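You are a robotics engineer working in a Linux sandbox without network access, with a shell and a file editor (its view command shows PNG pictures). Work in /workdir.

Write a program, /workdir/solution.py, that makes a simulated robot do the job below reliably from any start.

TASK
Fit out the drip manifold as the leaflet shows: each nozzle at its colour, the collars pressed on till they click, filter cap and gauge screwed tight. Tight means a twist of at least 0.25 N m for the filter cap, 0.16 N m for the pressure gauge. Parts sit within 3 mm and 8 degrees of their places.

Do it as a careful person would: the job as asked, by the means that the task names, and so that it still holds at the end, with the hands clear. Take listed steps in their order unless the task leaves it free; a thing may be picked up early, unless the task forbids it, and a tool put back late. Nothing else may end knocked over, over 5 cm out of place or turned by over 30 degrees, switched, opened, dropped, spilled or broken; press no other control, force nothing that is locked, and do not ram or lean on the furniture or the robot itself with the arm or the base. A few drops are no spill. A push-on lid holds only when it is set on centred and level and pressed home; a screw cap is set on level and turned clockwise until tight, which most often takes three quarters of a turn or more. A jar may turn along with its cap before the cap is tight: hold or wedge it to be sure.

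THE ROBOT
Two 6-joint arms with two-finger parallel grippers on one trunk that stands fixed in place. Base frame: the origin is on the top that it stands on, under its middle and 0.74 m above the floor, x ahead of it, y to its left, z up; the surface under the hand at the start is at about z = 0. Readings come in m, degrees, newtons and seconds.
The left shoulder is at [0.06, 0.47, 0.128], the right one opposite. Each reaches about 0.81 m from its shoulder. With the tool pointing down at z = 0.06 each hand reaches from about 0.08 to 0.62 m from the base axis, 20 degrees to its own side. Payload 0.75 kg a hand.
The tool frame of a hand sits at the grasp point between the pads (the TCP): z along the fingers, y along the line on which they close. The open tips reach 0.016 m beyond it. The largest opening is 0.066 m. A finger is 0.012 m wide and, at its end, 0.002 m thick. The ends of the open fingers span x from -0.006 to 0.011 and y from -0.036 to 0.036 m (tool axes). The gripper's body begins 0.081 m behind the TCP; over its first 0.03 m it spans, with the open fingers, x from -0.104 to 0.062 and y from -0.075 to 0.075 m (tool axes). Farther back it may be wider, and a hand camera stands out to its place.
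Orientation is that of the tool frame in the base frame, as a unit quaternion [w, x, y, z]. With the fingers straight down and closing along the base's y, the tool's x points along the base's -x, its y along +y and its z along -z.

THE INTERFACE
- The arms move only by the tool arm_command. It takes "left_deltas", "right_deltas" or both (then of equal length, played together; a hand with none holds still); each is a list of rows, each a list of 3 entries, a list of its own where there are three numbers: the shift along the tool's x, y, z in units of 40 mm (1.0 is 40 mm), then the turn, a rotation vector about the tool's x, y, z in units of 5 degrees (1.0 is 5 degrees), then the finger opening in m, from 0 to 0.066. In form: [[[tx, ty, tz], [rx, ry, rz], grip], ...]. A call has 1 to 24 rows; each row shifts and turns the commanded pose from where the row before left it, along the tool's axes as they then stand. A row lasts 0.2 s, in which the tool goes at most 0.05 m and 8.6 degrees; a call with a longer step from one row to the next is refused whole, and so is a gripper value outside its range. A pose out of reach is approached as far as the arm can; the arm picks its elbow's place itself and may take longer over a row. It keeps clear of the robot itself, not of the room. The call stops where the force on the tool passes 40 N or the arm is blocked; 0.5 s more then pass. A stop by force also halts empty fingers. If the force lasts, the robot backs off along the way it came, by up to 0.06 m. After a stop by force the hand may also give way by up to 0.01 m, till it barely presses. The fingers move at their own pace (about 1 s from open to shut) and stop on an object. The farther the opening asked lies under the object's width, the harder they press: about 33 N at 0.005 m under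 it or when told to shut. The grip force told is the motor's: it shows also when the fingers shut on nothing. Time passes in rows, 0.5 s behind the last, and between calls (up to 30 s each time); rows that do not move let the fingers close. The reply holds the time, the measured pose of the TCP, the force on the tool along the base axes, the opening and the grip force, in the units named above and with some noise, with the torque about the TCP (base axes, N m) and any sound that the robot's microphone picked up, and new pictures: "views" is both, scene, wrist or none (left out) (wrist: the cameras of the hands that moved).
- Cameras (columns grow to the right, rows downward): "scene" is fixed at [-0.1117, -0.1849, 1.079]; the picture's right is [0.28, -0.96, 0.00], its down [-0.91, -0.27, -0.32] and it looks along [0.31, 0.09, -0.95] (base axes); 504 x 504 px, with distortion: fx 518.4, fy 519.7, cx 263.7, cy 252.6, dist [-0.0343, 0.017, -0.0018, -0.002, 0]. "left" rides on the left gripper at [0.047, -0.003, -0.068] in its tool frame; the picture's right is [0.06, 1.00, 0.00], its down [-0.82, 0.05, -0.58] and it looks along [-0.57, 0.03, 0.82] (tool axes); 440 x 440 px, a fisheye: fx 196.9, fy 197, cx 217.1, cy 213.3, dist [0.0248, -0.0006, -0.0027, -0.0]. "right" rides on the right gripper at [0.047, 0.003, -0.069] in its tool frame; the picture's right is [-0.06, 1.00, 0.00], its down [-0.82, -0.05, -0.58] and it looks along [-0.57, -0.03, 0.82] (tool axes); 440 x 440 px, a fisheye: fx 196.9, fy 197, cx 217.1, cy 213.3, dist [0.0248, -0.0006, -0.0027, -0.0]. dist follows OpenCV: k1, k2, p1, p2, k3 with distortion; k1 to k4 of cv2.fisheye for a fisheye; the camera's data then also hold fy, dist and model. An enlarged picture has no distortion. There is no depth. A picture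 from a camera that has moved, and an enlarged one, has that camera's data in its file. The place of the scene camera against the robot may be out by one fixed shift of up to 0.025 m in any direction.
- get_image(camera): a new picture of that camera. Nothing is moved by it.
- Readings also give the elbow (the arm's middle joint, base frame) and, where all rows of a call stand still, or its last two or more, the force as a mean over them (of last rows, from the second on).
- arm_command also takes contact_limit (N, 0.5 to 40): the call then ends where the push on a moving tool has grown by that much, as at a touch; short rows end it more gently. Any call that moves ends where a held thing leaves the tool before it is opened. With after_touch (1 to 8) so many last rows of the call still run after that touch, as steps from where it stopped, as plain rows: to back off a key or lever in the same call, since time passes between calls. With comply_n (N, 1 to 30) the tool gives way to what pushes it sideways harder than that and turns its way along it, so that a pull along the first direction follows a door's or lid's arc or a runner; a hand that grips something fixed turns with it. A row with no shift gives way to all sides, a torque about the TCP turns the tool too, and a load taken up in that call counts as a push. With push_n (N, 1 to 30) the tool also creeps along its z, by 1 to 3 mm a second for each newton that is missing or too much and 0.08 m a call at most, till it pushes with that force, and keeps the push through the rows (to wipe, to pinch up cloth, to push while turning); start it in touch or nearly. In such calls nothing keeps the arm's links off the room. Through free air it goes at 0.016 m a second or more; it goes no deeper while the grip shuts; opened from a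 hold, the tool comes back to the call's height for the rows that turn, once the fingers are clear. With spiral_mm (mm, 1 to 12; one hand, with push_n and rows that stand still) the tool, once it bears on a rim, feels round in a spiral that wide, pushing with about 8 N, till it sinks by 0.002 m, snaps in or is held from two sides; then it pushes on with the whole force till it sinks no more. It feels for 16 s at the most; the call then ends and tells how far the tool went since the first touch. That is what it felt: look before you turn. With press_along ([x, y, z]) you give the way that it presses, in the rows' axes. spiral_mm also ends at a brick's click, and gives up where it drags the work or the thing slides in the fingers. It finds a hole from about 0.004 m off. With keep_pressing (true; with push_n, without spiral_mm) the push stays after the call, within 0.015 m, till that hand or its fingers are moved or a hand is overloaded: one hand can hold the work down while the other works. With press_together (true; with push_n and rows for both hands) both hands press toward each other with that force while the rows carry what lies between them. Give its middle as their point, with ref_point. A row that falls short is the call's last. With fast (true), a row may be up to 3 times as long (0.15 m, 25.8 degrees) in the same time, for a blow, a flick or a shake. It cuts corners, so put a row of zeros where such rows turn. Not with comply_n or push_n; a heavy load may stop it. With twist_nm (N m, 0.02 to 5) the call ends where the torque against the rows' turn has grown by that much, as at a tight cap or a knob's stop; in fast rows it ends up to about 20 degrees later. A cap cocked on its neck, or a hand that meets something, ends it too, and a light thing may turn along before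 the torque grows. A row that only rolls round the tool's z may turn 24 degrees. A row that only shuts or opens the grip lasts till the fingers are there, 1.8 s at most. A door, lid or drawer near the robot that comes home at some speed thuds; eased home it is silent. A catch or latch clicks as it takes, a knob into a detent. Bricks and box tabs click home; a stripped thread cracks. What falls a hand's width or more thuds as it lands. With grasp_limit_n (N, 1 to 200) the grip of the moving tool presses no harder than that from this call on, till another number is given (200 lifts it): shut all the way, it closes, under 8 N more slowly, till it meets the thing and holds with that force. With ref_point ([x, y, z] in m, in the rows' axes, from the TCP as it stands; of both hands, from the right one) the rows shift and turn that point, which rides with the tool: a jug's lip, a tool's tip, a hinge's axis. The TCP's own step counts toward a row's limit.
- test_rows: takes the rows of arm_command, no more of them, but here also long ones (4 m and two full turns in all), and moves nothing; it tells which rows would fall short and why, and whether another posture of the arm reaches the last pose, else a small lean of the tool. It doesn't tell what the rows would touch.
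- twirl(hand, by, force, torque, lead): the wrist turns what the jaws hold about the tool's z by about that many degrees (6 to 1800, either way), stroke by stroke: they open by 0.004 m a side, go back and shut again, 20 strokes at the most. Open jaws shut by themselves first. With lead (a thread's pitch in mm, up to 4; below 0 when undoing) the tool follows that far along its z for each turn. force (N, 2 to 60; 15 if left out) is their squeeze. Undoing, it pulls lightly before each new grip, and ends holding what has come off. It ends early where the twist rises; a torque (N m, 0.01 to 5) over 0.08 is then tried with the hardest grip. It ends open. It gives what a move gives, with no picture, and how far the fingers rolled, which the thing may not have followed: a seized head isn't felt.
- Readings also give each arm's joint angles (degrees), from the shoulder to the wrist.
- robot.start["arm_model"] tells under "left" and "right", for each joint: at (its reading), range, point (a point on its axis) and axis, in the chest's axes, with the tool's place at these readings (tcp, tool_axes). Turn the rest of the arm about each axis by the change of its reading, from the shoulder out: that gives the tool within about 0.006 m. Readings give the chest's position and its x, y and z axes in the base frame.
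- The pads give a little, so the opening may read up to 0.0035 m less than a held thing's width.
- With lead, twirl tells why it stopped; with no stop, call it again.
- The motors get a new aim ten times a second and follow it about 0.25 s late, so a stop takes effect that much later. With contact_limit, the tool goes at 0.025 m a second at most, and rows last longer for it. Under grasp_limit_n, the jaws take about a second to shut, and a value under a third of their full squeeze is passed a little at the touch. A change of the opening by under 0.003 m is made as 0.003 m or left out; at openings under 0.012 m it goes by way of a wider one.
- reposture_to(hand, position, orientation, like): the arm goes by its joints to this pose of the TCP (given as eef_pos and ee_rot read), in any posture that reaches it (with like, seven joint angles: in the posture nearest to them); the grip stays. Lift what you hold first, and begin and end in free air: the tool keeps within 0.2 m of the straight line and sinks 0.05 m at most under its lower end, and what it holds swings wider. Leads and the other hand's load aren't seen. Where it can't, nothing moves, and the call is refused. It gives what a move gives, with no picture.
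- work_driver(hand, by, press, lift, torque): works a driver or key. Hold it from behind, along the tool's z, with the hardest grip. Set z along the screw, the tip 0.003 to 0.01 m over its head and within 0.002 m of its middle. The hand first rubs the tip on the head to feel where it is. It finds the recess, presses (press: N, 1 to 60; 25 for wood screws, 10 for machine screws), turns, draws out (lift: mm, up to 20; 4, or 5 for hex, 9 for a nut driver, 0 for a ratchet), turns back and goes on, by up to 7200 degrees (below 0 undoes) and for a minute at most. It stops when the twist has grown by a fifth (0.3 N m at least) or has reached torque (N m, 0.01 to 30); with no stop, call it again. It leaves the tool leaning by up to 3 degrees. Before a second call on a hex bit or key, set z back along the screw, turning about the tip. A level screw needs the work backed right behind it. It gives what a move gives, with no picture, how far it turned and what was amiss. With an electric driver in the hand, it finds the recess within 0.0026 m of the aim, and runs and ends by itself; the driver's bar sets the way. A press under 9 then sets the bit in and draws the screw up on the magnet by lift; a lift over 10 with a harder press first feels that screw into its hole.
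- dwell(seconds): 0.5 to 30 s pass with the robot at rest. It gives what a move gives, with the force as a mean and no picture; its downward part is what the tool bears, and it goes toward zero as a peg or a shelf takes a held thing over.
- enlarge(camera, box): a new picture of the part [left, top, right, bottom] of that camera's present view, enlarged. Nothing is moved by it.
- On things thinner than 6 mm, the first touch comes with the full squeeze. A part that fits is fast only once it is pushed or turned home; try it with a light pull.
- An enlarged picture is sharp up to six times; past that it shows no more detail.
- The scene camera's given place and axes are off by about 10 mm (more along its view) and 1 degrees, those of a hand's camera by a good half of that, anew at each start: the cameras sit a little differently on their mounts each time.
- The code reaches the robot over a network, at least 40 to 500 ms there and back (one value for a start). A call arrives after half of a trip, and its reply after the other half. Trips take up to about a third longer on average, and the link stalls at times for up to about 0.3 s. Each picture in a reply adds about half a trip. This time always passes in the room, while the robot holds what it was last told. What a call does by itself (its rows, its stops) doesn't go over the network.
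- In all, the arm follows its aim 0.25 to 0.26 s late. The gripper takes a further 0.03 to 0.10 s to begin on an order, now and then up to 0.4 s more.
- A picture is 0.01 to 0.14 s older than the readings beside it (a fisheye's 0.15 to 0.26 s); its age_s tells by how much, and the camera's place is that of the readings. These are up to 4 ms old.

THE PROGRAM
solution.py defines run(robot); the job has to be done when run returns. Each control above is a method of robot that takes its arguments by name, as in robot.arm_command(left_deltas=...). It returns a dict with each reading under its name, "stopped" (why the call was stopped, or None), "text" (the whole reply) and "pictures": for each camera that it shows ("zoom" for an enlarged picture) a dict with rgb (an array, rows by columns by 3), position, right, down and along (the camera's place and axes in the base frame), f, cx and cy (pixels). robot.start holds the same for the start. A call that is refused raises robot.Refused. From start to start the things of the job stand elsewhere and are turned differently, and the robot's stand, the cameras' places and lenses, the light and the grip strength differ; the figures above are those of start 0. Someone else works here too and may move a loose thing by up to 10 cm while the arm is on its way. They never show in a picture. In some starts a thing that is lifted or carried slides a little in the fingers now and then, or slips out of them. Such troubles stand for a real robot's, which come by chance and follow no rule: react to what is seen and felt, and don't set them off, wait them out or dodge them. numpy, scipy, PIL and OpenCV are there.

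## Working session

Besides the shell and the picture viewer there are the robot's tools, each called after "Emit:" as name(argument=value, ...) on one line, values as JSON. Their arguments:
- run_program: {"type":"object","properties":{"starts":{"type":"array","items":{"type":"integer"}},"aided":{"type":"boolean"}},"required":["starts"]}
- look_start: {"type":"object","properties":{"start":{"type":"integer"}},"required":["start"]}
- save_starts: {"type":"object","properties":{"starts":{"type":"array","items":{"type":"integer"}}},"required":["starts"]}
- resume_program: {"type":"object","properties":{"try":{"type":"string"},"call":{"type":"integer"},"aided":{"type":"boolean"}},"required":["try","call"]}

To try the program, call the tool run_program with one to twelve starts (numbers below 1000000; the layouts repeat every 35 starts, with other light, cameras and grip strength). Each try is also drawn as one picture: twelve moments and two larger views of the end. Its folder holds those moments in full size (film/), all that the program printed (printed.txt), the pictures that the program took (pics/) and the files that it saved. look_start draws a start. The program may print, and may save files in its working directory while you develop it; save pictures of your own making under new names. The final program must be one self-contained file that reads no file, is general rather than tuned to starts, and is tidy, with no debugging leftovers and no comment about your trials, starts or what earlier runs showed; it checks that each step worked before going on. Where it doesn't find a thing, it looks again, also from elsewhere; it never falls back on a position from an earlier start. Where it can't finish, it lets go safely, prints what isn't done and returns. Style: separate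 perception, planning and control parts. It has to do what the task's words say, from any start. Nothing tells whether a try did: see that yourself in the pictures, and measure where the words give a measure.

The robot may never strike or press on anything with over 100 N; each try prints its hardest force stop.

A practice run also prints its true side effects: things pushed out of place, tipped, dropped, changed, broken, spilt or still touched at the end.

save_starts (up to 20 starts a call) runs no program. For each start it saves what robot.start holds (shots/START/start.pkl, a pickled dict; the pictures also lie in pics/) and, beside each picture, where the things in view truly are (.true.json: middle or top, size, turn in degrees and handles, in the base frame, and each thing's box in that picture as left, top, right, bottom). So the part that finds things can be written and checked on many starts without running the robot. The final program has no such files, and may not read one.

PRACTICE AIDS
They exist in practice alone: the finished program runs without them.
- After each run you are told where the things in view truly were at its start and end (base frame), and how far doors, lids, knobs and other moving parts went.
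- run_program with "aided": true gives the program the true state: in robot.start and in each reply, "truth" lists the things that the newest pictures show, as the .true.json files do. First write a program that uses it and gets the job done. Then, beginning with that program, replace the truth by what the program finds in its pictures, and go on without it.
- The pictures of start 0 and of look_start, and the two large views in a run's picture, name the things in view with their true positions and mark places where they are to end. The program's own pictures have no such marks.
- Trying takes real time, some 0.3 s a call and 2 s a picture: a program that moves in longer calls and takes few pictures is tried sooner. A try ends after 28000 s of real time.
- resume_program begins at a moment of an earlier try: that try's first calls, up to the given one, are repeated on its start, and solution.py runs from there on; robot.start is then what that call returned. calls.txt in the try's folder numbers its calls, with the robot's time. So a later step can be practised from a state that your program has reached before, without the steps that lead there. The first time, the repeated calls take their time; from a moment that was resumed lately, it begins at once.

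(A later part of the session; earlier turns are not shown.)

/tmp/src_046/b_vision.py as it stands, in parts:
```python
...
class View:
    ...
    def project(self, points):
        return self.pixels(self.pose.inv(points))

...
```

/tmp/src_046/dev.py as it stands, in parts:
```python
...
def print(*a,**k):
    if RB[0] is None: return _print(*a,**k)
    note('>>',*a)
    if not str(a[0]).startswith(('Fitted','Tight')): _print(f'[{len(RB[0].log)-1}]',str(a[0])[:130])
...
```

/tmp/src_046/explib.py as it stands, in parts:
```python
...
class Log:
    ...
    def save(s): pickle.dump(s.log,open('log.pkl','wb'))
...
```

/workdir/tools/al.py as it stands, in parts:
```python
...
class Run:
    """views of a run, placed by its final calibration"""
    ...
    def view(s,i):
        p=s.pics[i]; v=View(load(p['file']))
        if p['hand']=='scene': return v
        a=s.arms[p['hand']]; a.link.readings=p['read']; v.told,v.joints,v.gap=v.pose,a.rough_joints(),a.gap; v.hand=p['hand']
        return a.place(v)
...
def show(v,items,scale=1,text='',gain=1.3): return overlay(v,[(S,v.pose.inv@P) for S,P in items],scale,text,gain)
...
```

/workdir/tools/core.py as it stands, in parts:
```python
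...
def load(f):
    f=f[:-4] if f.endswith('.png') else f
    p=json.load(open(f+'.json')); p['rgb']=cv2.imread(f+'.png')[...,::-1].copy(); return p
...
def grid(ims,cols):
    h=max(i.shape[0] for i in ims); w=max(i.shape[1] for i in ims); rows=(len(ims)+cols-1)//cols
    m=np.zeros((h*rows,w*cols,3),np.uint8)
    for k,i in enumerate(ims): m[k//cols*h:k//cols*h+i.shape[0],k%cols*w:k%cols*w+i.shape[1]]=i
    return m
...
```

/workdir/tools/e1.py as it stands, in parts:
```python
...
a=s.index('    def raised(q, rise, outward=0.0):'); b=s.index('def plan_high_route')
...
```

```bash
cd /workdir; cat src/e_parts.py src/f_grasp.py
```

```text
# ----------------------------------------------------------------------------
# Perception: the loose parts, the leaflet and the nozzle block
# ----------------------------------------------------------------------------

def from_above(view, reach=300):
    """The same picture as a camera looking straight down would take it, with a pixel for each mm on the table."""
    focal, grid = view.pose.p[2] / MM, np.arange(-reach, reach + 1.0)
    axes = np.array([[0.0, -1, 0], [-1, 0, 0], [0, 0, -1]])
    pixels = view.pixels(np.dstack([*np.meshgrid(grid, grid), np.full((len(grid),) * 2, focal)]) @ axes @ view.pose.R)
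    rgb = cv2.remap(view.rgb, pixels.astype(np.float32), None, cv2.INTER_CUBIC)
    above = View(dict(rgb=rgb, position=view.pose.p, right=axes[0], down=axes[1], along=axes[2],
                      f=focal, cx=reach, cy=reach))
    above.hidden = ~view.shows(pixels)
    return above


def tint(view, name):
    """How much each pixel looks like a colour; grey and white are told from the table by their lack of warmth."""
    if name in COLOURS:
        return has_colour(view.hsv, name).astype(np.float32)
    hue, saturation, value = np.moveaxis(view.hsv, -1, 0)
    warmth = np.log((view.smooth[..., 0] + 6) / (view.smooth[..., 2] + 6))
    wood = (np.abs(hue - 33) < 15) & (np.abs(saturation - 0.28) < 0.18) & ~view.hidden
    usual = np.median(warmth[wood]) if wood.sum() > 500 else 0.28
    grey = np.clip((usual - 0.08 - warmth) / 0.12, 0, 1) * (saturation < 0.45)
    return (grey * (value ** 2 if name == "white" else 1)).astype(np.float32)


def spots(above, kind, colour):
    """Where a colour stands out in a patch of about a kind's size: (strength, pixel) for each such place."""
    mask, seen = tint(above, colour), (~above.hidden).astype(np.float32)
    size = {NOZZLE: 6, RING: 20}.get(kind, 0.6 * kind.radius / MM)
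    inner, outer = (cv2.GaussianBlur(mask * seen, (0, 0), s) / (cv2.GaussianBlur(seen, (0, 0), s) + 0.05)
                    for s in (size, 2.2 * size))
    response = (inner - outer) * seen
    least = 0.04 if kind is RING else 0.12
    rows, columns = np.nonzero((response >= cv2.dilate(response, disc(size + 4))) & (response > least))
    return [(response[row, column] / least, np.array([column, row], float)) for row, column in zip(rows, columns)]


def tinted_share(view, pixels, colours):
    pixels = pixels[view.shows(pixels)].round().astype(int)
    tinted = np.max([tint(view, name) for name in colours], axis=0)
    return float(tinted[pixels[:, 1], pixels[:, 0]].mean()) if len(pixels) > 5 else 0.0


def skin_pixels(view, thing, blockers):
    """Where a view would show points of a part's skin."""
    kind, pose = thing.kind, thing.pose
    points = kind.skin[~kind.shape.hides(pose.inv(view.pose.p), kind.skin)]
    for other, place in blockers:
        points = points[~other.hides(place.inv(view.pose.p), place.inv(pose(points)))]
    pixels = view.project(pose(points))
    return pixels[view.shows(pixels)]


def colour_share(view, thing, blockers):
    """The share of a part's visible skin that shows its colours."""
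    return tinted_share(view, skin_pixels(view, thing, blockers), thing.kind.tints_of(thing.colour))


def is_gone(view, thing, blockers):
    """Whether a picture shows a part's place well, and hardly any of its colour there."""
    return len(skin_pixels(view, thing, blockers)) >= 20 and colour_share(view, thing, blockers) < 0.15


def part_fits(view, kind, guesses, reach, blockers, tries, peaks=1):
    """Fits of a part from the most promising of some guesses: each a pose, up to a reach off, and its information."""
    starts = []
    for guess, information in guesses:
        scale = view.scale_at(guess(kind.middle))
        for swung, score in shifted_to_edges(view, kind.shape, guess, min(reach * scale, 120), blockers,
                                             max(1.5, round(scale / 2500)), peaks):
            shift, ray = swung(kind.middle) - guess(kind.middle), unit(swung(kind.middle) - view.pose.p)
            pull = information[:3, :3] @ ray
            starts.append((score, guess.shifted(shift - ray * (pull @ shift) / (pull @ ray)), guess, information))
    return [fit_shape([view], kind.shape, start, information, (11, 8, 5, 3, 2.5, 2), blockers, guess, inner)
            for _, start, guess, information in sorted(starts, key=lambda start: -start[0])[:tries]
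            for inner in (2.5, 99)]


def first_good_fit(view, kind, likely, others, reach, blockers, sure=0.7):
    """Fits the likely guess, and the others only where the support of that is less than sure."""
    def best(guesses):
        return max(part_fits(view, kind, guesses, reach, blockers, 5),
                   key=lambda fit: fit.support * min(1, fit.count / 30))

    fit = best([likely])
    other = best(others) if fit.support < sure else fit
    return other if other.support > fit.support + 0.04 else fit


def resting_guess(pose):
    level = abs(pose.axis[2]) > 0.997
    if level:
        pose = pose_along(pose.p, np.sign(pose.axis[2]) * UP)
    return pose, spread([0.02, 0.02, 0.0025 if level else 0.004], 0.7 * DEG if level else 10 * DEG)


def as_thing(fit, kind, colour, last):
    """The part that a fit stands for. That one has fallen over takes more support, unless it is a nozzle or known."""
    fallen = [pose is not None and abs(pose.axis[2]) < np.cos(10 * DEG) for pose in (fit.pose, last)]
    surprise = fallen[0] and not fallen[1] and kind is not NOZZLE
    return Thing(kind, fit.pose, colour, fit.support * min(1, fit.count / 70) - 0.12 * surprise)


def recognise(view, kind, colour, eye, point, floors, blockers, last=None):
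    """The part that a close picture shows where the ray from eye saw its colour at a point, or None.

    floors: the heights of what it may rest on. last: its pose at the last look, if it has been seen before.
    """
    slope = (point - eye) / (point[2] - eye[2])
    guesses = [resting_guess(kind.resting(eye + slope * (floor + height - eye[2]), tilt, heading * DEG))
               for floor in floors for tilt, height in kind.rests
               for heading in range(0, 360, 15 if np.sin(tilt) > 0.1 else 360)]
    likely = [guess for guess in guesses if abs(guess[0].axis[2]) > 0.997] + ([resting_guess(last)] if last else [])
    found = []
    for batch, tries, peaks in ((likely, 7, 3), (guesses, 5, 1)):
        if all(thing.merit < 0.7 for thing in found):
            fits = part_fits(view, kind, batch, 0.018, blockers, tries, peaks)
            things = [as_thing(fit, kind, colour, last) for fit in fits]
            note("fits", kind.name, " ".join(f"{t.merit:.2f}/{t.tilt / DEG:.0f}" for t in sorted(things, key=lambda t: -t.merit)[:3]))  #DEV
            found += [thing for thing in things
                      if thing.merit > 0.51 and colour_share(view, thing, blockers) >= kind.tinted]
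    thing = max(found, key=lambda thing: thing.merit, default=None)
    if thing is not None and kind is SCREEN and thing.tilt > 120 * DEG:
        thing.pose = kind.resting(thing.middle, 0)
    note("recognise", kind.name, *((thing.merit, thing.middle / MM, thing.tilt / DEG) if thing else ()))  #DEV
    return thing


def find_held(view, kind, taken):
    """The pose of a held part in the tool's frame, given how it was taken; None where it is not seen.

    A part that shows only its end tells little of its tilt, so that is left nearly as it was.
    """
    heights = Outline(view, kind.shape, view.pose.inv @ view.tool @ taken).points[:, 2]
    end_on = len(heights) > 0 and np.ptp(heights) < kind.height / 3
    axes, tilts = np.kron(np.eye(2), view.tool.R), np.array([0.3] * 3 if end_on else [3, 8, 3]) * DEG
    information = axes @ spread([4 * MM, 1.5 * MM, 4 * MM], tilts) @ axes.T
    pad = Pose(PAD)
    slid = [(view.tool @ pad @ Pose(R=about("y", angle * DEG)) @ pad.inv @ taken @ at(z=slide), information)
            for angle in range(-48, 49, 12) for slide in range(4, -25, -4) if slide > -0.5 * kind.height / MM - 5]
    fit = first_good_fit(view, kind, (view.tool @ taken, information), slid, 0.004, ())
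    note("held" + "*" * int(end_on), fit.support, fit.count, taken.step_to(aligned(view.tool.inv @ fit.pose, [0, 1, 0])) / np.repeat([MM, DEG], 3))  #DEV
    return aligned(view.tool.inv @ fit.pose, [0, 1, 0]) if fit.support > 0.42 and fit.count > 25 else None


def find_bench(view, bench, blockers):
    """The manifold's frame, shifted to agree with a close picture of it as far as that shows enough of it."""
    information = spread([2 * MM, 2 * MM, 1 * MM], 0.01 * DEG)
    fit = fit_shape([view], MANIFOLD, bench, information, (14, 10, 7, 5, 3, 2), blockers)
    note("bench", fit.support, fit.count, (fit.pose.p - bench.p) / MM)  #DEV
    return bench.shifted((fit.pose.p - bench.p) * min(1, fit.support * fit.count / 100) * (fit.support > 0.35))


def find_on_seat(view, seat, bench, blockers):
    """The pose of a part that was left on its seat, at home or stuck above it; None where it is not seen there."""
    kind, information = seat.kind, spread([1.5 * MM, 1.5 * MM, 2.5 * MM], 4 * DEG)
    others = [seat.pose(bench, seat.home + rise * MM) for rise in (3, 6, 9, 13, 17, 22)]
    for (rise, tilt, shift), heading in product(COCKED.get(kind, ()), np.arange(0, 360, 20) * DEG):
        middle = seat.pose(bench, seat.home).p + about("z", heading) @ at(shift, 0, rise).p
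        others.append(kind.resting(middle, tilt * DEG, heading))
    fit = first_good_fit(view, kind, (seat.pose(bench, seat.home), information),
                         [(pose, information) for pose in others], 0.0015, blockers, 1.0 if kind is RING else 0.7)
    note("on seat", fit.support, fit.count, seat.pose(bench, seat.home).step_to(fit.pose) / np.repeat([MM, DEG], 3))  #DEV
    return fit.pose if fit.support > 0.42 and fit.count > 25 else None


def find_block(above):
    """The best fit of the nozzle block to a view from above."""
    found = []
    for yaw in np.arange(0, 180, 4) * DEG:
        guess = Pose(above.pose.p * [1, 1, 0], about("z", yaw))
        outline = Outline(above.unmasked(), BLOCK, above.pose.inv @ guess)
        shift, score = best_shifts(above, outline, 230, 2.0, 1000)[0]
        middle = above.at_height(above.project(guess(UP * BLOCK_TOP * MM)) + shift, BLOCK_TOP * MM)
        found.append((score, Pose(middle * [1, 1, 0], guess.R)))
    flat = spread([0.01, 0.01, 0.001], [0.2 * DEG, 0.2 * DEG, 5 * DEG])
    found.sort(key=lambda item: -item[0])
    fit = max((fit_shape([above], BLOCK, pose, flat, (4, 3, 2)) for _, pose in found[:4]), key=lambda fit: fit.support)
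    top = np.array([(x, y, BLOCK_TOP) for x in range(-55, 56, 10) for y in range(-40, 41, 10)]) * MM
    fit.support *= min(1, fit.count / 180) * tinted_share(above, above.project(fit.pose(top)), ["grey"])
    note("block", fit.support, fit.count, fit.pose.p / MM)  #DEV
    return fit


def find_leaflet(views, bench):
    """The leaflet's frame, by a search over the places behind the manifold and a fit; None where it is not seen."""
    shape, best = leaflet_shape(200), (0.0, bench)
    points, tangents, _ = shape.edges(None)
    shifts = np.array([(x, y, 0) for x in np.arange(120, 290, 5) for y in np.arange(-80, 260, 6)]) * MM
    for yaw in np.arange(-12, 13, 2) * DEG:
        axes = bench.R @ about("z", yaw)
        places, score = bench(shifts)[:, None] + points[::3] @ axes.T, 0
        for view in views:
            pixels, middle = view.project(places), len(places) // 2
            along = unit(view.project(places[middle] + 1e-3 * tangents[::3] @ axes.T) - pixels[middle])
            field = cv2.remap(view.grain(2.5), pixels.astype(np.float32), None, cv2.INTER_NEAREST)
            score = score + (field * np.c_[along[:, 1] ** 2 - along[:, 0] ** 2, -2 * along.prod(1)]).sum((1, 2))
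        best = max(best, (score.max(), Pose(bench(shifts[score.argmax()]), axes)), key=lambda item: item[0])
    fit = fit_shape(views, shape, best[1], spread([0.01, 0.01, 0.002], [0.3 * DEG, 2 * DEG, 3 * DEG]), (5, 4, 3, 2))
    note("leaflet", fit.support, fit.count, bench.inv(fit.pose.p) / MM)  #DEV
    return Pose(fit.pose.p * [1, 1, 0], fit.pose.R) if fit.support > 0.35 else None


# ----------------------------------------------------------------------------
# Planning: looks, grasps and ways of setting down
# ----------------------------------------------------------------------------

YAWS = np.arange(-180, 180, 10) * DEG
LEANS = np.arange(-168, 181, 12) * DEG        # of the tool against a part's axis


def posture_cost(q, last):
    """Stretched arms and joints near their ends are less exact, folded ones may meet themselves; ways take time."""
    room = np.minimum(q - JOINT_LOW, JOINT_HIGH - q)
    elbow = 2 * max(0, 1 - q[2] / (60 * DEG)) + max(0, q[2] - 146 * DEG) / (3 * DEG)
    return np.maximum(0, 1 - room / (15 * DEG)).sum() + elbow + 0.3 * abs(q[3]) + 0.1 * np.abs(q - last).sum()


def slant_cost(angle):
    return (angle / (35 * DEG)) ** 2


def shun_cost(tool, shunned):
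    """What has failed once is tried from another side the next time."""
    turns = [np.linalg.norm(tool.step_to(other)[3:]) for other in shunned if level_distance(tool.p, other.p) < 0.03]
    return sum(4 * max(0, 1 - turn / (45 * DEG)) for turn in turns)


def rate_poses(body, tools, obstacles, last, least):
    """The cost of working at a row of tool poses, or None where one is out of reach or too close to something."""
    joints, gap = [body.linkage.inverse(tool) for tool in tools], 1.0
    if not all(within_limits(q, 4 * DEG) for q in joints) or np.ptp(joints, axis=0).max() > 0.8:
        return None
    for q in joints:
        gap = min(gap, body.clearance(q, obstacles))
        if gap < least:
            return None
    return posture_cost(joints[0], last) + 3 * max(0, 1 - gap / 0.012) ** 2


def cheapest(options):
    """The one of least cost among (cost, ...) tuples and Nones, or None."""
    return min(filter(None, options), key=lambda option: option[0], default=None)


def plan_look(linkage, mount, sight, point, distance, obstacles, last, shunned):
    """The tool pose, as (cost, pose), for a steep view with a point at some distance on a camera's line of sight."""
    body, found = Body(linkage, OPEN), []
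    for lean in np.array([-15, 0, 15, 30]) * DEG:
        for yaw in YAWS[::2]:
            axes = tool_axes(yaw, lean)
            way = axes @ mount.R @ sight
            tool = Pose(point - distance * way - axes @ mount.p, axes)
            cost = rate_poses(body, [tool], obstacles, last, 0.025)
            if cost is not None:
                same_side = sum(2.0 for other in shunned if other.R[:, 0] @ axes[:, 0] > 0.5)
                found.append((cost + 3 * angle_between(way, -UP) + same_side, tool))
    return cheapest(found)


def load_balls(kind, held):
    """A part, at a pose in the tool's frame, as balls."""
    rim = np.array([(np.cos(a), np.sin(a), 0) for a in np.arange(10) * np.pi / 5])
    points = np.vstack([rim * radius + UP * z for radius, low, high in kind.bulk for z in (low, high)]) * MM
    return np.c_[held(points), np.zeros(len(points))]


def level_frame(pose):
    """A part's frame with a level y; one that stands nearly on end is taken to do so."""
    if abs(pose.axis[2]) > np.cos(5 * DEG):
        return pose_along(pose.p, np.sign(pose.axis[2]) * UP)
    return aligned(pose, np.cross(UP, pose.axis))


def grasp_pose(kind, yaw, lean):
    """The tool's pose in a part's frame. Parts that are screwed on lie on the tool's own axis."""
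    beyond_axis = max(3.5 * MM, 0.15 * kind.width)
    pad = PAD * [0 if kind in SCREWED and lean == 0 else 1, 0, 1] + [0, kind.aside, -beyond_axis * abs(np.sin(lean))]
    from_end, from_side = STEM_GRIPS if kind is NOZZLE and abs(lean) > 100 * DEG else kind.grips
    axes = tool_axes(yaw, lean)
    height = from_side + (from_end - from_side) * (1 - abs(np.sin(lean)))
    return Pose(UP * height - axes @ pad, axes)


class Grasp:
    """The tool's pose in a part's level frame, the fingers' opening, and how far back they are clear of the part."""

    def __init__(self, pose, opening, back):
        self.pose, self.opening, self.back = pose, opening, back


def plan_grasp(linkage, thing, lean, obstacles, last, shunned):
    """The best grasp with a given lean, as (cost, Grasp), or None."""
    kind, frame, found = thing.kind, level_frame(thing.pose), []
    frame = frame.shifted(max(0, -frame(kind.skin)[:, 2].min()) * UP)           # no part lies below the table's top
    for spare in (0.014, 0.008):
        opening = min(kind.width + spare, OPEN)
        body = Body(linkage, opening)
        for yaw in YAWS:
            pose = grasp_pose(kind, yaw, lean)
            tool = frame @ pose
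            if abs(tool.R[2, 1]) > 0.2 or tool.axis[2] > -0.3:
                continue
            back = TIP - pose.inv(kind.skin)[:, 2].min() + 0.008
            row = [tool, tool @ Pose(-back / 2 * UP), tool @ Pose(-(back + 0.015) * UP), tool.shifted(0.03 * UP)]
            cost = rate_poses(body, row, obstacles, last, 1.2 * MM)
            if cost is not None:
                cost += slant_cost(angle_between(tool.axis, -UP)) + 6 * abs(tool.R[2, 1]) + shun_cost(tool, shunned)
                found.append((cost + 80 * (0.014 - spare), Grasp(pose, opening, back)))
    return cheapest(found)


class Goal:
    """Where a part may be put: any of some poses, come at from a rise above. To wind it on, the wrist needs room."""

    def __init__(self, poses, rise, winding=False):
        self.poses, self.rise, self.winding = poses, rise, winding
        self.tilt = angle_between(poses[0].axis, UP)


def seat_goal(seat, bench):
    place = seat.pose(bench, seat.landing)
    return Goal([place @ Pose(R=about("z", yaw)) for yaw in YAWS], seat.gates[0] - seat.landing + 0.026,
                seat.twist is not None)


def table_goal(kind, spot, rest, headings=YAWS, drop=0.0):
    tilt, height = rest
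    poses = [kind.resting(spot + UP * (height + drop), tilt, heading) for heading in headings]
    return Goal(poses + [pose @ Pose(R=about("z", np.pi)) for pose in poses if tilt], 0.025)


def plan_placing(linkage, kind, held, goal, obstacles, last, shunned=()):
    """The best of a goal's poses for a held part, as (cost, pose), or None."""
    body, found = Body(linkage, min(kind.width + 0.008, OPEN)), []
    for pose in goal.poses:
        tool = pose @ held.inv
        if abs(tool.R[2, 1]) > 0.25:
            continue
        row = [tool, tool.shifted(goal.rise / 2 * UP), tool.shifted((goal.rise + 0.01) * UP)]
        cost = rate_poses(body, row, obstacles, last, 0.8 * MM)
        if cost is not None and not (goal.winding and linkage.sign * linkage.inverse(tool)[5] > 0):
            found.append((cost + slant_cost(angle_between(tool.axis, -UP)) + shun_cost(tool, shunned), pose))
    return cheapest(found)


def plan_move(linkage, thing, goal, here, there, last, shunned):
    """The best grasp that lets a thing be taken among the obstacles here and put at a goal among those there."""
    def least(lean):
        return slant_cost(thing.tilt - abs(lean)) + slant_cost(goal.tilt - abs(lean))

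    best = None
    for lean in [0.0] if goal.winding else sorted(LEANS, key=least):
        slant = max(abs(thing.tilt - abs(lean)), abs(goal.tilt - abs(lean)))
        if slant > 86 * DEG or best and least(lean) + 1.5 > best[0]:
            continue
        grasp = plan_grasp(linkage, thing, lean, here, last, shunned)
        placing = grasp and plan_placing(linkage, thing.kind, grasp_pose(thing.kind, 0, lean).inv, goal, there, last)
        if placing:
            best = cheapest([best, (grasp[0] + placing[0], grasp[1])])
    return best
```

```bash
cd /workdir; ls runs/046_start112 | head; grep -n "" runs/046_start112/trace.txt | cut -c1-220 | tail -120
```

```text
calls.txt
extra.pkl
film
film.png
log.pkl
pics
printed.txt
solution.py
trace.txt
3270:[1904] recognise pressure gauge
3271:[1905] fits pressure gauge 0.14/0 0.11/0 0.10/0
3272:[1905] fits pressure gauge 0.14/0 0.13/60 0.11/0
3273:[1905] recognise pressure gauge
3274:[1909] fits pressure gauge 0.31/180 0.30/0 0.30/0
3275:[1909] fits pressure gauge 0.21/68 0.19/59 0.19/59
3276:[1909] recognise pressure gauge
3277:[1910] fits pressure gauge 0.19/0 0.19/0 0.15/0
3278:[1910] fits pressure gauge -0.12/63 -0.12/63 -0.12/62
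3279:[1910] recognise pressure gauge
3280:[1911] fits pressure gauge 0.20/0 0.20/0 0.17/0
3281:[1911] fits pressure gauge 0.08/66 0.08/66 -0.12/62
3282:[1911] recognise pressure gauge
3283:[1912] fits pressure gauge 0.48/0 0.47/0 0.30/0
3284:[1912] fits pressure gauge 0.28/92 0.23/91 0.21/62
3285:[1912] recognise pressure gauge
3286:[1913] fits pressure gauge 0.19/180 0.19/0 0.18/180
3287:[1913] fits pressure gauge 0.06/90 0.05/90 0.04/63
3288:[1913] recognise pressure gauge
3289:[1914] fits pressure gauge 0.10/0 0.10/0 0.10/180
3290:[1914] fits pressure gauge 0.05/63 0.04/63 0.01/88
3291:[1914] recognise pressure gauge
3292:[1915] fits pressure gauge 0.45/0 0.44/0 0.42/0
3293:[1915] fits pressure gauge 0.03/63 0.00/0 0.00/0
3294:[1915] recognise pressure gauge
3295:[1916] fits pressure gauge 0.39/0 0.35/0 0.34/0
3296:[1916] fits pressure gauge 0.20/63 0.04/61 0.00/0
3297:[1916] recognise pressure gauge
3298:[1917] fits pressure gauge 0.14/0 0.12/0 0.11/0
3299:[1917] fits pressure gauge 0.10/89 0.07/62 0.06/88
3300:[1917] recognise pressure gauge
3301:[1918] fits pressure gauge 0.16/180 0.15/180 0.14/180
3302:[1918] fits pressure gauge 0.04/95 0.01/87 0.00/92
3303:[1918] recognise pressure gauge
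3304:[1919] fits pressure gauge 0.21/0 0.21/0 0.19/0
3305:[1919] fits pressure gauge 0.18/0 0.17/62 0.17/0
3306:[1919] recognise pressure gauge
3307:[1920] fits pressure gauge 0.14/0 0.13/180 0.13/0
3308:[1920] fits pressure gauge 0.14/0 0.13/0 0.05/64
3309:[1920] recognise pressure gauge
3310:[1925] fits pressure gauge 0.10/0 0.08/0 0.07/0
3311:[1925] fits pressure gauge 0.02/58 0.02/67 0.02/68
3312:[1925] recognise pressure gauge
3313:[1926] fits pressure gauge 0.10/180 0.10/180 0.08/0
3314:[1926] fits pressure gauge 0.01/91 0.01/88 -0.01/88
3315:[1926] recognise pressure gauge
3316:[1927] fits pressure gauge 0.10/0 0.10/0 0.10/0
3317:[1927] fits pressure gauge 0.09/0 0.08/0 -0.01/60
3318:[1927] recognise pressure gauge
3319:[1928] fits pressure gauge 0.13/0 0.12/0 0.12/0
3320:[1928] fits pressure gauge 0.08/58 0.08/58 0.03/64
3321:[1928] recognise pressure gauge
3322:[1929] fits pressure gauge 0.11/0 0.11/0 0.09/0
3323:[1929] fits pressure gauge -0.00/60 -0.01/60 -0.03/55
3324:[1929] recognise pressure gauge
3325:[1930] fits pressure gauge 0.10/0 0.10/0 0.09/0
3326:[1930] fits pressure gauge 0.02/62 0.02/65 0.02/59
3327:[1930] recognise pressure gauge
3328:[1933] fits pressure gauge 0.15/0 0.15/0 0.15/180
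3329:[1933] fits pressure gauge 0.20/62 0.15/63 0.15/91
3330:[1933] recognise pressure gauge
3331:[1934] fits pressure gauge 0.16/0 0.14/0 0.12/0
3332:[1934] fits pressure gauge 0.16/0 0.14/0 0.12/0
3333:[1934] recognise pressure gauge
3334:[1935] fits pressure gauge 0.12/0 0.10/180 0.10/180
3335:[1935] fits pressure gauge 0.02/57 0.01/60 0.01/59
3336:[1935] recognise pressure gauge
3337:[1936] fits pressure gauge 0.15/0 0.14/0 0.12/0
3338:[1936] fits pressure gauge 0.07/86 0.06/65 0.03/98
3339:[1936] recognise pressure gauge
3340:[1937] fits pressure gauge 0.14/0 0.13/0 0.13/0
3341:[1937] fits pressure gauge 0.15/56 0.04/60 -0.00/58
3342:[1937] recognise pressure gauge
3343:[1938] fits pressure gauge 0.17/0 0.16/0 0.14/180
3344:[1938] fits pressure gauge 0.09/66 0.08/61 0.07/66
3345:[1938] recognise pressure gauge
3346:[1939] fits pressure gauge 0.11/0 0.08/0 0.07/0
3347:[1939] fits pressure gauge 0.27/69 0.27/69 0.06/59
3348:[1939] recognise pressure gauge
3349:[1940] fits pressure gauge 0.15/0 0.14/0 0.14/0
3350:[1940] fits pressure gauge 0.13/94 0.13/94 0.10/93
3351:[1940] recognise pressure gauge
3352:[1943] fits pressure gauge 0.19/0 0.19/0 0.19/0
3353:[1943] fits pressure gauge 0.17/90 0.17/0 0.15/59
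3354:[1943] recognise pressure gauge
3355:[1944] fits pressure gauge 0.19/0 0.19/0 0.19/0
3356:[1944] fits pressure gauge 0.17/65 0.15/66 0.14/63
3357:[1944] recognise pressure gauge
3358:[1945] fits pressure gauge 0.20/0 0.20/0 0.20/0
3359:[1945] fits pressure gauge 0.18/87 0.13/88 0.12/89
3360:[1945] recognise pressure gauge
3361:[1948] fits pressure gauge 0.21/0 0.20/0 0.15/0
3362:[1948] fits pressure gauge 0.24/86 0.18/63 0.18/81
3363:[1948] recognise pressure gauge
3364:[1949] fits pressure gauge 0.13/0 0.12/0 0.11/0
3365:[1949] fits pressure gauge 0.11/0 0.10/0 0.08/0
3366:[1949] recognise pressure gauge
3367:[1950] fits pressure gauge 0.09/0 0.09/0 0.07/0
3368:[1950] fits pressure gauge 0.06/0 0.06/90 0.05/0
3369:[1950] recognise pressure gauge
3370:[1951] fits pressure gauge 0.14/0 0.12/180 0.12/0
3371:[1951] fits pressure gauge 0.17/64 0.17/64 0.11/90
3372:[1951] recognise pressure gauge
3373:[1952] fits pressure gauge 0.17/180 0.16/0 0.16/0
3374:[1952] fits pressure gauge 0.17/66 0.17/63 0.13/67
3375:[1952] recognise pressure gauge
3376:[1955] fits pressure gauge 0.15/0 0.14/0 0.14/0
3377:[1955] fits pressure gauge 0.17/56 0.14/64 0.13/70
3378:[1955] recognise pressure gauge
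3379:[1956] fits pressure gauge 0.10/0 0.10/0 0.09/0
3380:[1956] fits pressure gauge 0.11/64 0.06/68 0.05/61
3381:[1956] recognise pressure gauge
3382:[1957] fits pressure gauge 0.09/0 0.08/0 0.07/180
3383:[1957] fits pressure gauge 0.02/60 0.01/64 0.00/60
3384:[1957] recognise pressure gauge
3385:[1957] survey 12 missing [('pressure gauge', None)] grrygy block True leaflet True
3386:[1957] known nozzle [ 213. -339.] t0 m0.85 x0 | nozzle [ 338. -273.] t0 m0.94 x0 | nozzle [ 266. -261.] t68 m0.93 x0 | nozzle [ 341. -352.] t0 m0.96 x0 | nozzle [ 395. -359.] t0 m0.84 x0 | collar [ 469. -277.] t0 m0
3387:[1957] >> Trying again: no part was found for the pressure gauge
3388:[1959] >> Not done: pressure gauge, green nozzle at outlet 1, red nozzle at outlet 2, red nozzle at outlet 3, yellow nozzle at outlet 4, green nozzle at outlet 5, yellow nozzle at outlet 6, lock collar at outlet 1, 
3389:[1959] cpu 2316.72
```

```bash
cd /workdir; grep -n -v "fits \|recognise pressure gauge$" runs/046_start112/trace.txt | cut -c1-200 | awk -F'[][]' '$2>=255' | head -120; cat tools/al.py | head -60; cat tools/s8.py tools/s7.py
```

```text
229:[259] !! None stopped in row 8 (left hand): the torque grew by the amount asked; the commanded pose is now the measured one
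230:[259] stroke 1123.21 [ 0.22  0.21 -0.02] [ 2.1 -3.9  0.3] [-2.57 -3.11 80.59]
231:[271] tighten [0.05 0.2  0.41 0.32 0.3  0.55]
232:[271] >> Tight: filter cap, with 0.55 N m at the wrist
233:[274] on seat 0.76 121 [-0.26 -0.11 -0.29 -0.28  0.35  0.01]
234:[274] >> Fitted: filter cap
235:[274] == pressure gauge left [418.44 165.59  25.1 ] 0.20 lean 0.00
238:[276] recognise pressure gauge 0.64 [418.61 165.14  24.41] 0.18
239:[280] pick miss [-1.11  0.45 -0.38] [40. 29. 84. -0. 67. 92.]
240:[282] gap 40.50 18.2
241:[284] !! None stopped in row 6 (left hand): the held thing left the tool; the commanded pose is now the measured one
242:[284] >> Trying again: stopped in row 6 (left hand): the held thing left the tool; the commanded pose is now the measured one
243:[285] >> Letting go: the pressure gauge has left the fingers
270:[300] recognise pressure gauge 0.54 [375.45 251.81  21.52] 88.14
300:[312] recognise pressure gauge 0.68 [301.45   1.12  19.99] 93.52
303:[313] recognise pressure gauge 0.56 [301.12  27.28  20.17] 93.51
625:[479] survey 13 missing [('pressure gauge', None)] grrygy block True leaflet True
626:[479] known nozzle [ 213. -339.] t0 m0.85 x0 | nozzle [ 338. -273.] t0 m0.94 x0 | nozzle [ 266. -261.] t68 m0.93 x0 | nozzle [ 341. -352.] t0 m0.96 x0 | nozzle [ 395. -359.] t0 m0.84 x0 | collar [
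627:[479] == None left [375.45 251.81  21.52] 88.14 lean 96.00
631:[481] >> Trying again: a pressure gauge is no longer where it was
670:[497] recognise pressure gauge 0.52 [302.84  76.7   19.96] 57.03
712:[515] recognise pressure gauge 0.88 [290.98  80.19  19.21] 57.06
838:[590] recognise pressure gauge 0.55 [ 273.91 -147.63   19.29] 59.28
850:[602] recognise pressure gauge 0.59 [300.26 128.25  19.95] 91.76
1010:[670] survey 13 missing [('pressure gauge', None)] grrygy block True leaflet True
1011:[670] known nozzle [ 213. -339.] t0 m0.85 x0 | nozzle [ 338. -273.] t0 m0.94 x0 | nozzle [ 266. -261.] t68 m0.93 x0 | nozzle [ 341. -352.] t0 m0.96 x0 | nozzle [ 395. -359.] t0 m0.84 x0 | collar 
1012:[670] >> Trying again: no way was found to take a pressure gauge to its seat
1123:[748] recognise pressure gauge 0.60 [300.23 128.49  20.03] 91.68
1277:[814] survey 13 missing [('pressure gauge', None)] grrygy block True leaflet True
1278:[814] known nozzle [ 213. -339.] t0 m0.85 x0 | nozzle [ 338. -273.] t0 m0.94 x0 | nozzle [ 266. -261.] t68 m0.93 x0 | nozzle [ 341. -352.] t0 m0.96 x0 | nozzle [ 395. -359.] t0 m0.84 x0 | collar 
1279:[814] >> Trying again: no way was found to take a pressure gauge to its seat
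1541:[958] survey 12 missing [('pressure gauge', None)] grrygy block True leaflet True
1542:[958] known nozzle [ 213. -339.] t0 m0.85 x0 | nozzle [ 338. -273.] t0 m0.94 x0 | nozzle [ 266. -261.] t68 m0.93 x0 | nozzle [ 341. -352.] t0 m0.96 x0 | nozzle [ 395. -359.] t0 m0.84 x0 | collar 
1543:[958] >> Trying again: no part was found for the pressure gauge
1642:[1025] recognise pressure gauge 0.52 [ 274.21 -131.74   19.78] 59.45
1814:[1105] survey 13 missing [('pressure gauge', None)] grrygy block True leaflet True
1815:[1105] known nozzle [ 213. -339.] t0 m0.85 x0 | nozzle [ 338. -273.] t0 m0.94 x0 | nozzle [ 266. -261.] t68 m0.93 x0 | nozzle [ 341. -352.] t0 m0.96 x0 | nozzle [ 395. -359.] t0 m0.84 x0 | collar
1816:[1105] == None right [ 274.21 -131.74   19.78] 59.45 lean 60.00
1820:[1109] >> Trying again: a pressure gauge is no longer where it was
2154:[1283] survey 12 missing [('pressure gauge', None)] grrygy block True leaflet True
2155:[1283] known nozzle [ 213. -339.] t0 m0.85 x0 | nozzle [ 338. -273.] t0 m0.94 x0 | nozzle [ 266. -261.] t68 m0.93 x0 | nozzle [ 341. -352.] t0 m0.96 x0 | nozzle [ 395. -359.] t0 m0.84 x0 | collar
2156:[1283] >> Trying again: no part was found for the pressure gauge
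2412:[1425] survey 12 missing [('pressure gauge', None)] grrygy block True leaflet True
2413:[1425] known nozzle [ 213. -339.] t0 m0.85 x0 | nozzle [ 338. -273.] t0 m0.94 x0 | nozzle [ 266. -261.] t68 m0.93 x0 | nozzle [ 341. -352.] t0 m0.96 x0 | nozzle [ 395. -359.] t0 m0.84 x0 | collar
2414:[1425] >> Trying again: no part was found for the pressure gauge
2558:[1515] recognise pressure gauge 0.56 [300.25 128.9   20.72] 91.59
2694:[1575] survey 12 missing [('pressure gauge', None)] grrygy block True leaflet True
2695:[1575] known nozzle [ 213. -339.] t0 m0.85 x0 | nozzle [ 338. -273.] t0 m0.94 x0 | nozzle [ 266. -261.] t68 m0.93 x0 | nozzle [ 341. -352.] t0 m0.96 x0 | nozzle [ 395. -359.] t0 m0.84 x0 | collar
2696:[1575] >> Trying again: no part was found for the pressure gauge
2789:[1640] recognise pressure gauge 0.62 [ 274.62 -143.     19.88] 59.96
2790:[1640] survey 13 missing [] grrygy block True leaflet True
2791:[1640] known nozzle [ 213. -339.] t0 m0.85 x0 | nozzle [ 338. -273.] t0 m0.94 x0 | nozzle [ 266. -261.] t68 m0.93 x0 | nozzle [ 341. -352.] t0 m0.96 x0 | nozzle [ 395. -359.] t0 m0.84 x0 | collar
2792:[1640] == None right [ 274.62 -143.     19.88] 59.96 lean 60.00
2796:[1643] >> Trying again: a pressure gauge is no longer where it was
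2808:[1650] recognise pressure gauge 0.74 [303.56  10.51  24.21] 80.51
2844:[1666] recognise pressure gauge 0.57 [309.82 -77.38  20.44] 90.57
3124:[1815] survey 12 missing [('pressure gauge', None)] grrygy block True leaflet True
3125:[1815] known nozzle [ 213. -339.] t0 m0.85 x0 | nozzle [ 338. -273.] t0 m0.94 x0 | nozzle [ 266. -261.] t68 m0.93 x0 | nozzle [ 341. -352.] t0 m0.96 x0 | nozzle [ 395. -359.] t0 m0.84 x0 | collar
3126:[1815] >> Trying again: no part was found for the pressure gauge
3252:[1898] recognise pressure gauge 0.54 [300.59 -36.74  21.24] 89.54
3385:[1957] survey 12 missing [('pressure gauge', None)] grrygy block True leaflet True
3386:[1957] known nozzle [ 213. -339.] t0 m0.85 x0 | nozzle [ 338. -273.] t0 m0.94 x0 | nozzle [ 266. -261.] t68 m0.93 x0 | nozzle [ 341. -352.] t0 m0.96 x0 | nozzle [ 395. -359.] t0 m0.84 x0 | collar
3387:[1957] >> Trying again: no part was found for the pressure gauge
3388:[1959] >> Not done: pressure gauge, green nozzle at outlet 1, red nozzle at outlet 2, red nozzle at outlet 3, yellow nozzle at outlet 4, green nozzle at outlet 5, yellow nozzle at outlet 6, lock 
3389:[1959] cpu 2316.72
import json,pickle,glob,sys,os,time
exec(open('/workdir/tools/core.py').read())
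for _f in 'c_kin d_models e_calib e_parts f_plan f_grasp g_servo h_job i_steps dev'.split():
    if os.path.exists(f'/workdir/src/{_f}.py'): exec(compile(open(f'/workdir/src/{_f}.py').read(),f'/workdir/src/{_f}.py','exec'))
class Run:
    """views of a run, placed by its final calibration"""
    def __init__(s,run):
        s.dir=glob.glob(f'/workdir/runs/{run}')[0]; s.log=L=pickle.load(open(s.dir+'/log.pkl','rb')); s.extra=X=pickle.load(open(s.dir+'/extra.pkl','rb'))
        st=dict(L[0][2]); st['pictures']={c:load(f'{s.dir}/pics/000_{c}') for c in ('left','right') if os.path.exists(f'{s.dir}/pics/000_{c}.png')}
        for c in ('left','right'):
            if c not in st['pictures']: st['pictures'][c]=load(f'/workdir/shots/0/pics/000_{c}')
        s.cell=Cell(type('r',(),{'start':st,'Refused':Exception})); s.bench=s.cell.bench=Pose(*X['bench']); s.arms={a.side:a for a in s.cell.arms}
        for h,(o,m,t,*sh) in X['arms'].items(): a=s.arms[h]; a.linkage.shoulder=(sh or [a.nominal.shoulder])[0]; a.offsets,a.mount,a.told_mount=o,Pose(*m),Pose(*t)
        fs=sorted((f for f in glob.glob(s.dir+'/pics/*.png') if '/000_' not in f),key=lambda f:int(os.path.basename(f).split('_')[0])); fs=fs[len(fs)-sum(len(d['pictures']) for n,k,d in L[1:]):]; s.pics=[]; last=L[0][2]; i=0; s.truth=L[0][2].get('truth')
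        for j,(n,k,d) in enumerate(L[1:],1):
            if 'left_eef_pos' in d: last=d
            for c in d['pictures']:
                if i<len(fs): s.pics.append(dict(file=fs[i],hand=k.get('camera',c),read=last,call=j,truth=d.get('truth'),zoom=c=='zoom')); i+=1
    def view(s,i):
        p=s.pics[i]; v=View(load(p['file']))
        if p['hand']=='scene': return v
        a=s.arms[p['hand']]; a.link.readings=p['read']; v.told,v.joints,v.gap=v.pose,a.rough_joints(),a.gap; v.hand=p['hand']
        return a.place(v)
    def after(s,key,zoom=True): return [i for i,p in enumerate(s.pics) if p['call']>=s.extra[key] and p['zoom']==zoom and p['hand']!='scene']
def show(v,items,scale=1,text='',gain=1.3): return overlay(v,[(S,v.pose.inv@P) for S,P in items],scale,text,gain)
def state(run,call,at_call=None):
    """cell and steps at a handle_one of a run, with the readings of at_call"""
    R=Run(run); X=R.extra['states'][call]; c=R.cell; Q=lambda p:p and Pose(*p)
    c.bench,c.leaflet,c.block=Q(X['bench']),Q(X['leaflet']),Q(X['block'])
    c.loose,c.fitted=([Thing(KINDS[k],Q(p),col) for k,p,col in X[n]] for n in('loose','fitted'))
    c.link.readings=[d for n,k,d in R.log[:(at_call or call)+1] if 'left_eef_pos' in d][-1]; c.active=R.arms.get(X['active'])
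    steps=leaflet_steps(R.extra['colours'])
    for s in sum(steps,[]): s.thing=next((t for t in c.fitted if t.kind is s.kind and abs(c.bench.inv(t.pose.p)[1]-s.y*MM)<.01),None)
    return R,c,steps
# s8.py run calls... : plain zoom pictures
exec(open('al.py').read())
R=Run(sys.argv[1]); ims=[]
for call in sys.argv[2:]:
    i=next(i for i,p in enumerate(R.pics) if p['call']==int(call)); v=R.view(i); v.hidden[:]=False
    ims.append(cv2.resize(show(v,[],1,call),(330,330)))
save('../v/a.png',grid(ims,4))
# s7.py kind run:call ... : show all fits
exec(open('al.py').read())
kind=globals()[sys.argv[1]]; ims=[]; RR={}
for a in sys.argv[2:]:
    run,call,*col=a.split(':'); col=(col or [None])[0]; R=RR.get(run) or RR.setdefault(run,Run(run)); c=R.cell; c.block=R.extra.get('block') and Pose(*R.extra['block'])
    i=next(i for i,p in enumerate(R.pics) if p['call']==int(call)); v=R.view(i); mid=np.array(v.rgb.shape[1::-1])/2; point=v.at_height(mid,kind.rests[0][1]); eye=v.pose.p
    bl=[(MANIFOLD,c.bench)]*bool(abs(c.bench.inv(point)[0])<.13); seen=[]; real=as_thing
    def as_thing(*a): t=real(*a); seen.append(t); return t
    print(a); recognise(v,kind,col,eye,point,c.floors(point),bl); as_thing=real; t=max(seen,key=lambda t:t.merit)
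    ims.append(cv2.resize(show(v,[(kind.shape,t.pose)],1,f'{call} {t.merit:.2f} c{colour_share(v,t,bl):.2f}'),(330,330)))
save('../v/a.png',grid(ims,4))
```

```bash
cd /workdir/tools; cat > u1.py <<'E'
import pickle,sys
L=pickle.load(open(f'../runs/{sys.argv[1]}/log.pkl','rb')); name=sys.argv[2]; last=None
for j,(n,k,d) in enumerate(L):
    for t in d.get('truth') or []:
        if name in t['name']:
            s=str({a:b for a,b in t.items() if a not in('box','boxes','name')})
            key=(tuple(round(x,3) for x in t.get('centre',t.get('middle',[0]))),round(t.get('tilt',0)))
            if key!=last: print(j,t['name'],s[:260])
            last=key
E
python u1.py 046_start112 gauge | head -30; tail -30 ../runs/046_start112/printed.txt | cut -c1-300
```

```text
0 pressure gauge {'centre': [0.427, 0.157, 0.025], 'size': [0.042, 0.042, 0.034], 'yaw': -95.0, 'tilt': 0, 'foot_top_z': [0.008, 0.042]}
281 pressure gauge {'centre': [0.428, 0.157, 0.025], 'size': [0.042, 0.042, 0.034], 'yaw': -95.0, 'tilt': 0, 'foot_top_z': [0.008, 0.042]}
283 pressure gauge {'centre': [0.429, 0.156, 0.052], 'size': [0.042, 0.042, 0.034], 'yaw': -94.0, 'tilt': 0, 'foot_top_z': [0.035, 0.069]}
284 pressure gauge {'centre': [0.382, 0.14, 0.025], 'size': [0.042, 0.042, 0.034], 'yaw': -81.0, 'tilt': 146, 'foot_top_z': [-0.003, 0.053]}
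[284] Trying again: stopped in row 6 (left hand): the held thing left the tool; the commanded pose is now the measured one
[285] Letting go: the pressure gauge has left the fingers
[481] Trying again: a pressure gauge is no longer where it was
[670] Trying again: no way was found to take a pressure gauge to its seat
[814] Trying again: no way was found to take a pressure gauge to its seat
[958] Trying again: no part was found for the pressure gauge
[1109] Trying again: a pressure gauge is no longer where it was
[1283] Trying again: no part was found for the pressure gauge
[1425] Trying again: no part was found for the pressure gauge
[1575] Trying again: no part was found for the pressure gauge
[1643] Trying again: a pressure gauge is no longer where it was
[1815] Trying again: no part was found for the pressure gauge
[1957] Trying again: no part was found for the pressure gauge
[1959] Not done: pressure gauge, green nozzle at outlet 1, red nozzle at outlet 2, red nozzle at outlet 3, yellow nozzle at outlet 4, gre
```

View /workdir/runs/046_start112/film.png

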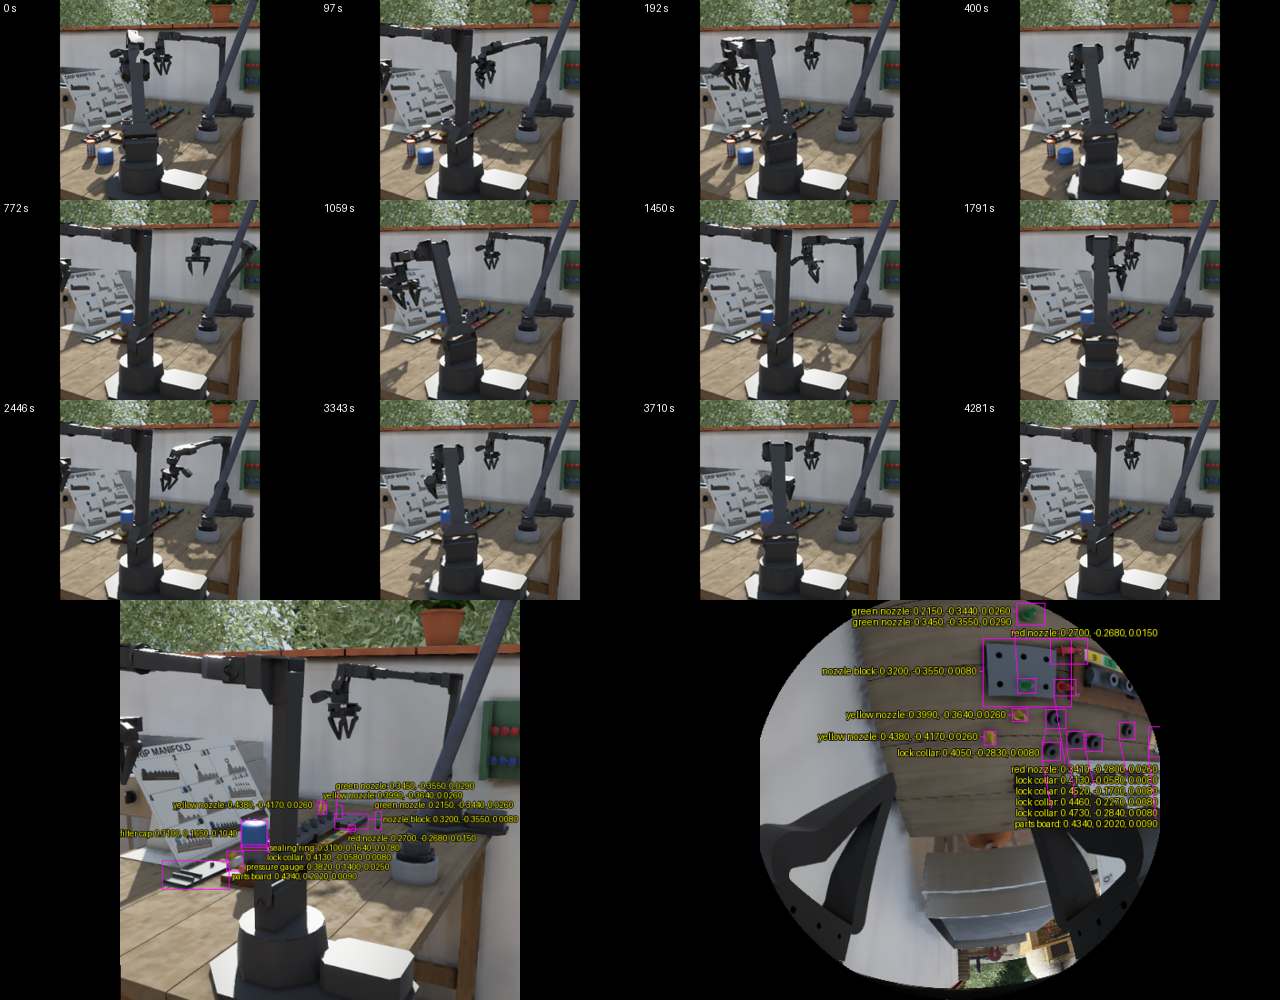

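```bash
cd /workdir/tools; sed -n 241,300p ../runs/046_start112/trace.txt | cut -c1-140; cat > u2.py <<'E'
exec(open('al.py').read())
R=Run(sys.argv[1]); P=np.array(eval(sys.argv[2])); ims=[]
for i,p in enumerate(R.pics):
    if p['call']>int(sys.argv[3]) and p['zoom'] and len(ims)<12:
        v=R.view(i); px=v.project(P[None])[0]
        if (np.abs(px-np.array(v.rgb.shape[:2])/2)<0.3*v.rgb.shape[0]).all():
            v.hidden[:]=False; ims.append(cv2.resize(show(v,[],1,str(p['call'])),(330,330)))
save('../v/a.png',grid(ims,4))
E
python u2.py 046_start112 "[0.376,0.147,0.025]" 284
```

```text
[284] !! None stopped in row 6 (left hand): the held thing left the tool; the commanded pose is now the measured one
[284] >> Trying again: stopped in row 6 (left hand): the held thing left the tool; the commanded pose is now the measured one
[285] >> Letting go: the pressure gauge has left the fingers
[292] fits pressure gauge 0.16/180 0.14/180 0.13/0
[292] fits pressure gauge 0.16/180 0.15/63 0.15/60
[292] recognise pressure gauge
[293] fits pressure gauge 0.28/0 0.23/0 0.19/0
[293] fits pressure gauge 0.09/0 0.09/0 0.08/90
[293] recognise pressure gauge
[294] fits pressure gauge 0.28/180 0.26/0 0.26/0
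[294] fits pressure gauge 0.30/62 0.26/63 0.23/63
[294] recognise pressure gauge
[295] fits pressure gauge 0.26/0 0.25/0 0.21/0
[295] fits pressure gauge 0.26/0 0.25/0 0.21/0
[295] recognise pressure gauge
[296] fits pressure gauge 0.24/180 0.21/180 0.17/180
[296] fits pressure gauge 0.22/55 0.22/55 0.20/53
[296] recognise pressure gauge
[297] fits pressure gauge 0.13/0 0.13/0 0.12/0
[297] fits pressure gauge 0.12/0 0.11/0 0.09/90
[297] recognise pressure gauge
[298] fits pressure gauge 0.16/0 0.15/0 0.15/0
[298] fits pressure gauge 0.33/89 0.32/89 0.14/92
[298] recognise pressure gauge
[299] fits pressure gauge 0.35/0 0.35/0 0.34/0
[299] fits pressure gauge 0.35/0 0.35/0 0.34/0
[299] recognise pressure gauge
[300] fits pressure gauge 0.18/0 0.18/0 0.18/0
[300] fits pressure gauge 0.54/88 0.39/88 0.34/87
[300] recognise pressure gauge 0.54 [375.45 251.81  21.52] 88.14
[301] fits pressure gauge 0.24/0 0.24/0 0.18/0
[301] fits pressure gauge 0.24/0 0.24/0 0.18/0
[301] recognise pressure gauge
[302] fits pressure gauge 0.12/0 0.11/180 0.11/180
[302] fits pressure gauge 0.15/61 0.08/84 0.07/60
[302] recognise pressure gauge
[303] fits pressure gauge 0.36/0 0.35/0 0.35/0
[303] fits pressure gauge 0.36/0 0.35/0 0.35/0
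[303] recognise pressure gauge
[304] fits pressure gauge 0.13/0 0.12/0 0.11/0
[304] fits pressure gauge 0.07/90 0.01/62 0.01/62
[304] recognise pressure gauge
[305] fits pressure gauge 0.19/0 0.13/0 0.12/0
[305] fits pressure gauge 0.13/90 0.12/0 0.11/0
[305] recognise pressure gauge
[306] fits pressure gauge 0.07/0 0.07/0 0.07/0
[306] fits pressure gauge 0.04/60 0.04/60 0.03/60
[306] recognise pressure gauge
[307] fits pressure gauge 0.18/0 0.17/0 0.15/0
[307] fits pressure gauge 0.24/89 0.10/90 0.07/64
[307] recognise pressure gauge
[308] fits pressure gauge 0.28/180 0.28/180 0.23/0
[308] fits pressure gauge 0.16/91 0.12/63 0.12/63
[308] recognise pressure gauge
[311] fits pressure gauge 0.14/0 0.13/0 0.13/0
[311] fits pressure gauge 0.10/93 0.10/68 0.10/66
[311] recognise pressure gauge
[312] fits pressure gauge 0.38/0 0.38/180 0.36/180
[312] fits pressure gauge 0.68/94 0.68/94 0.65/87
[312] recognise pressure gauge 0.68 [301.45   1.12  19.99] 93.52
```

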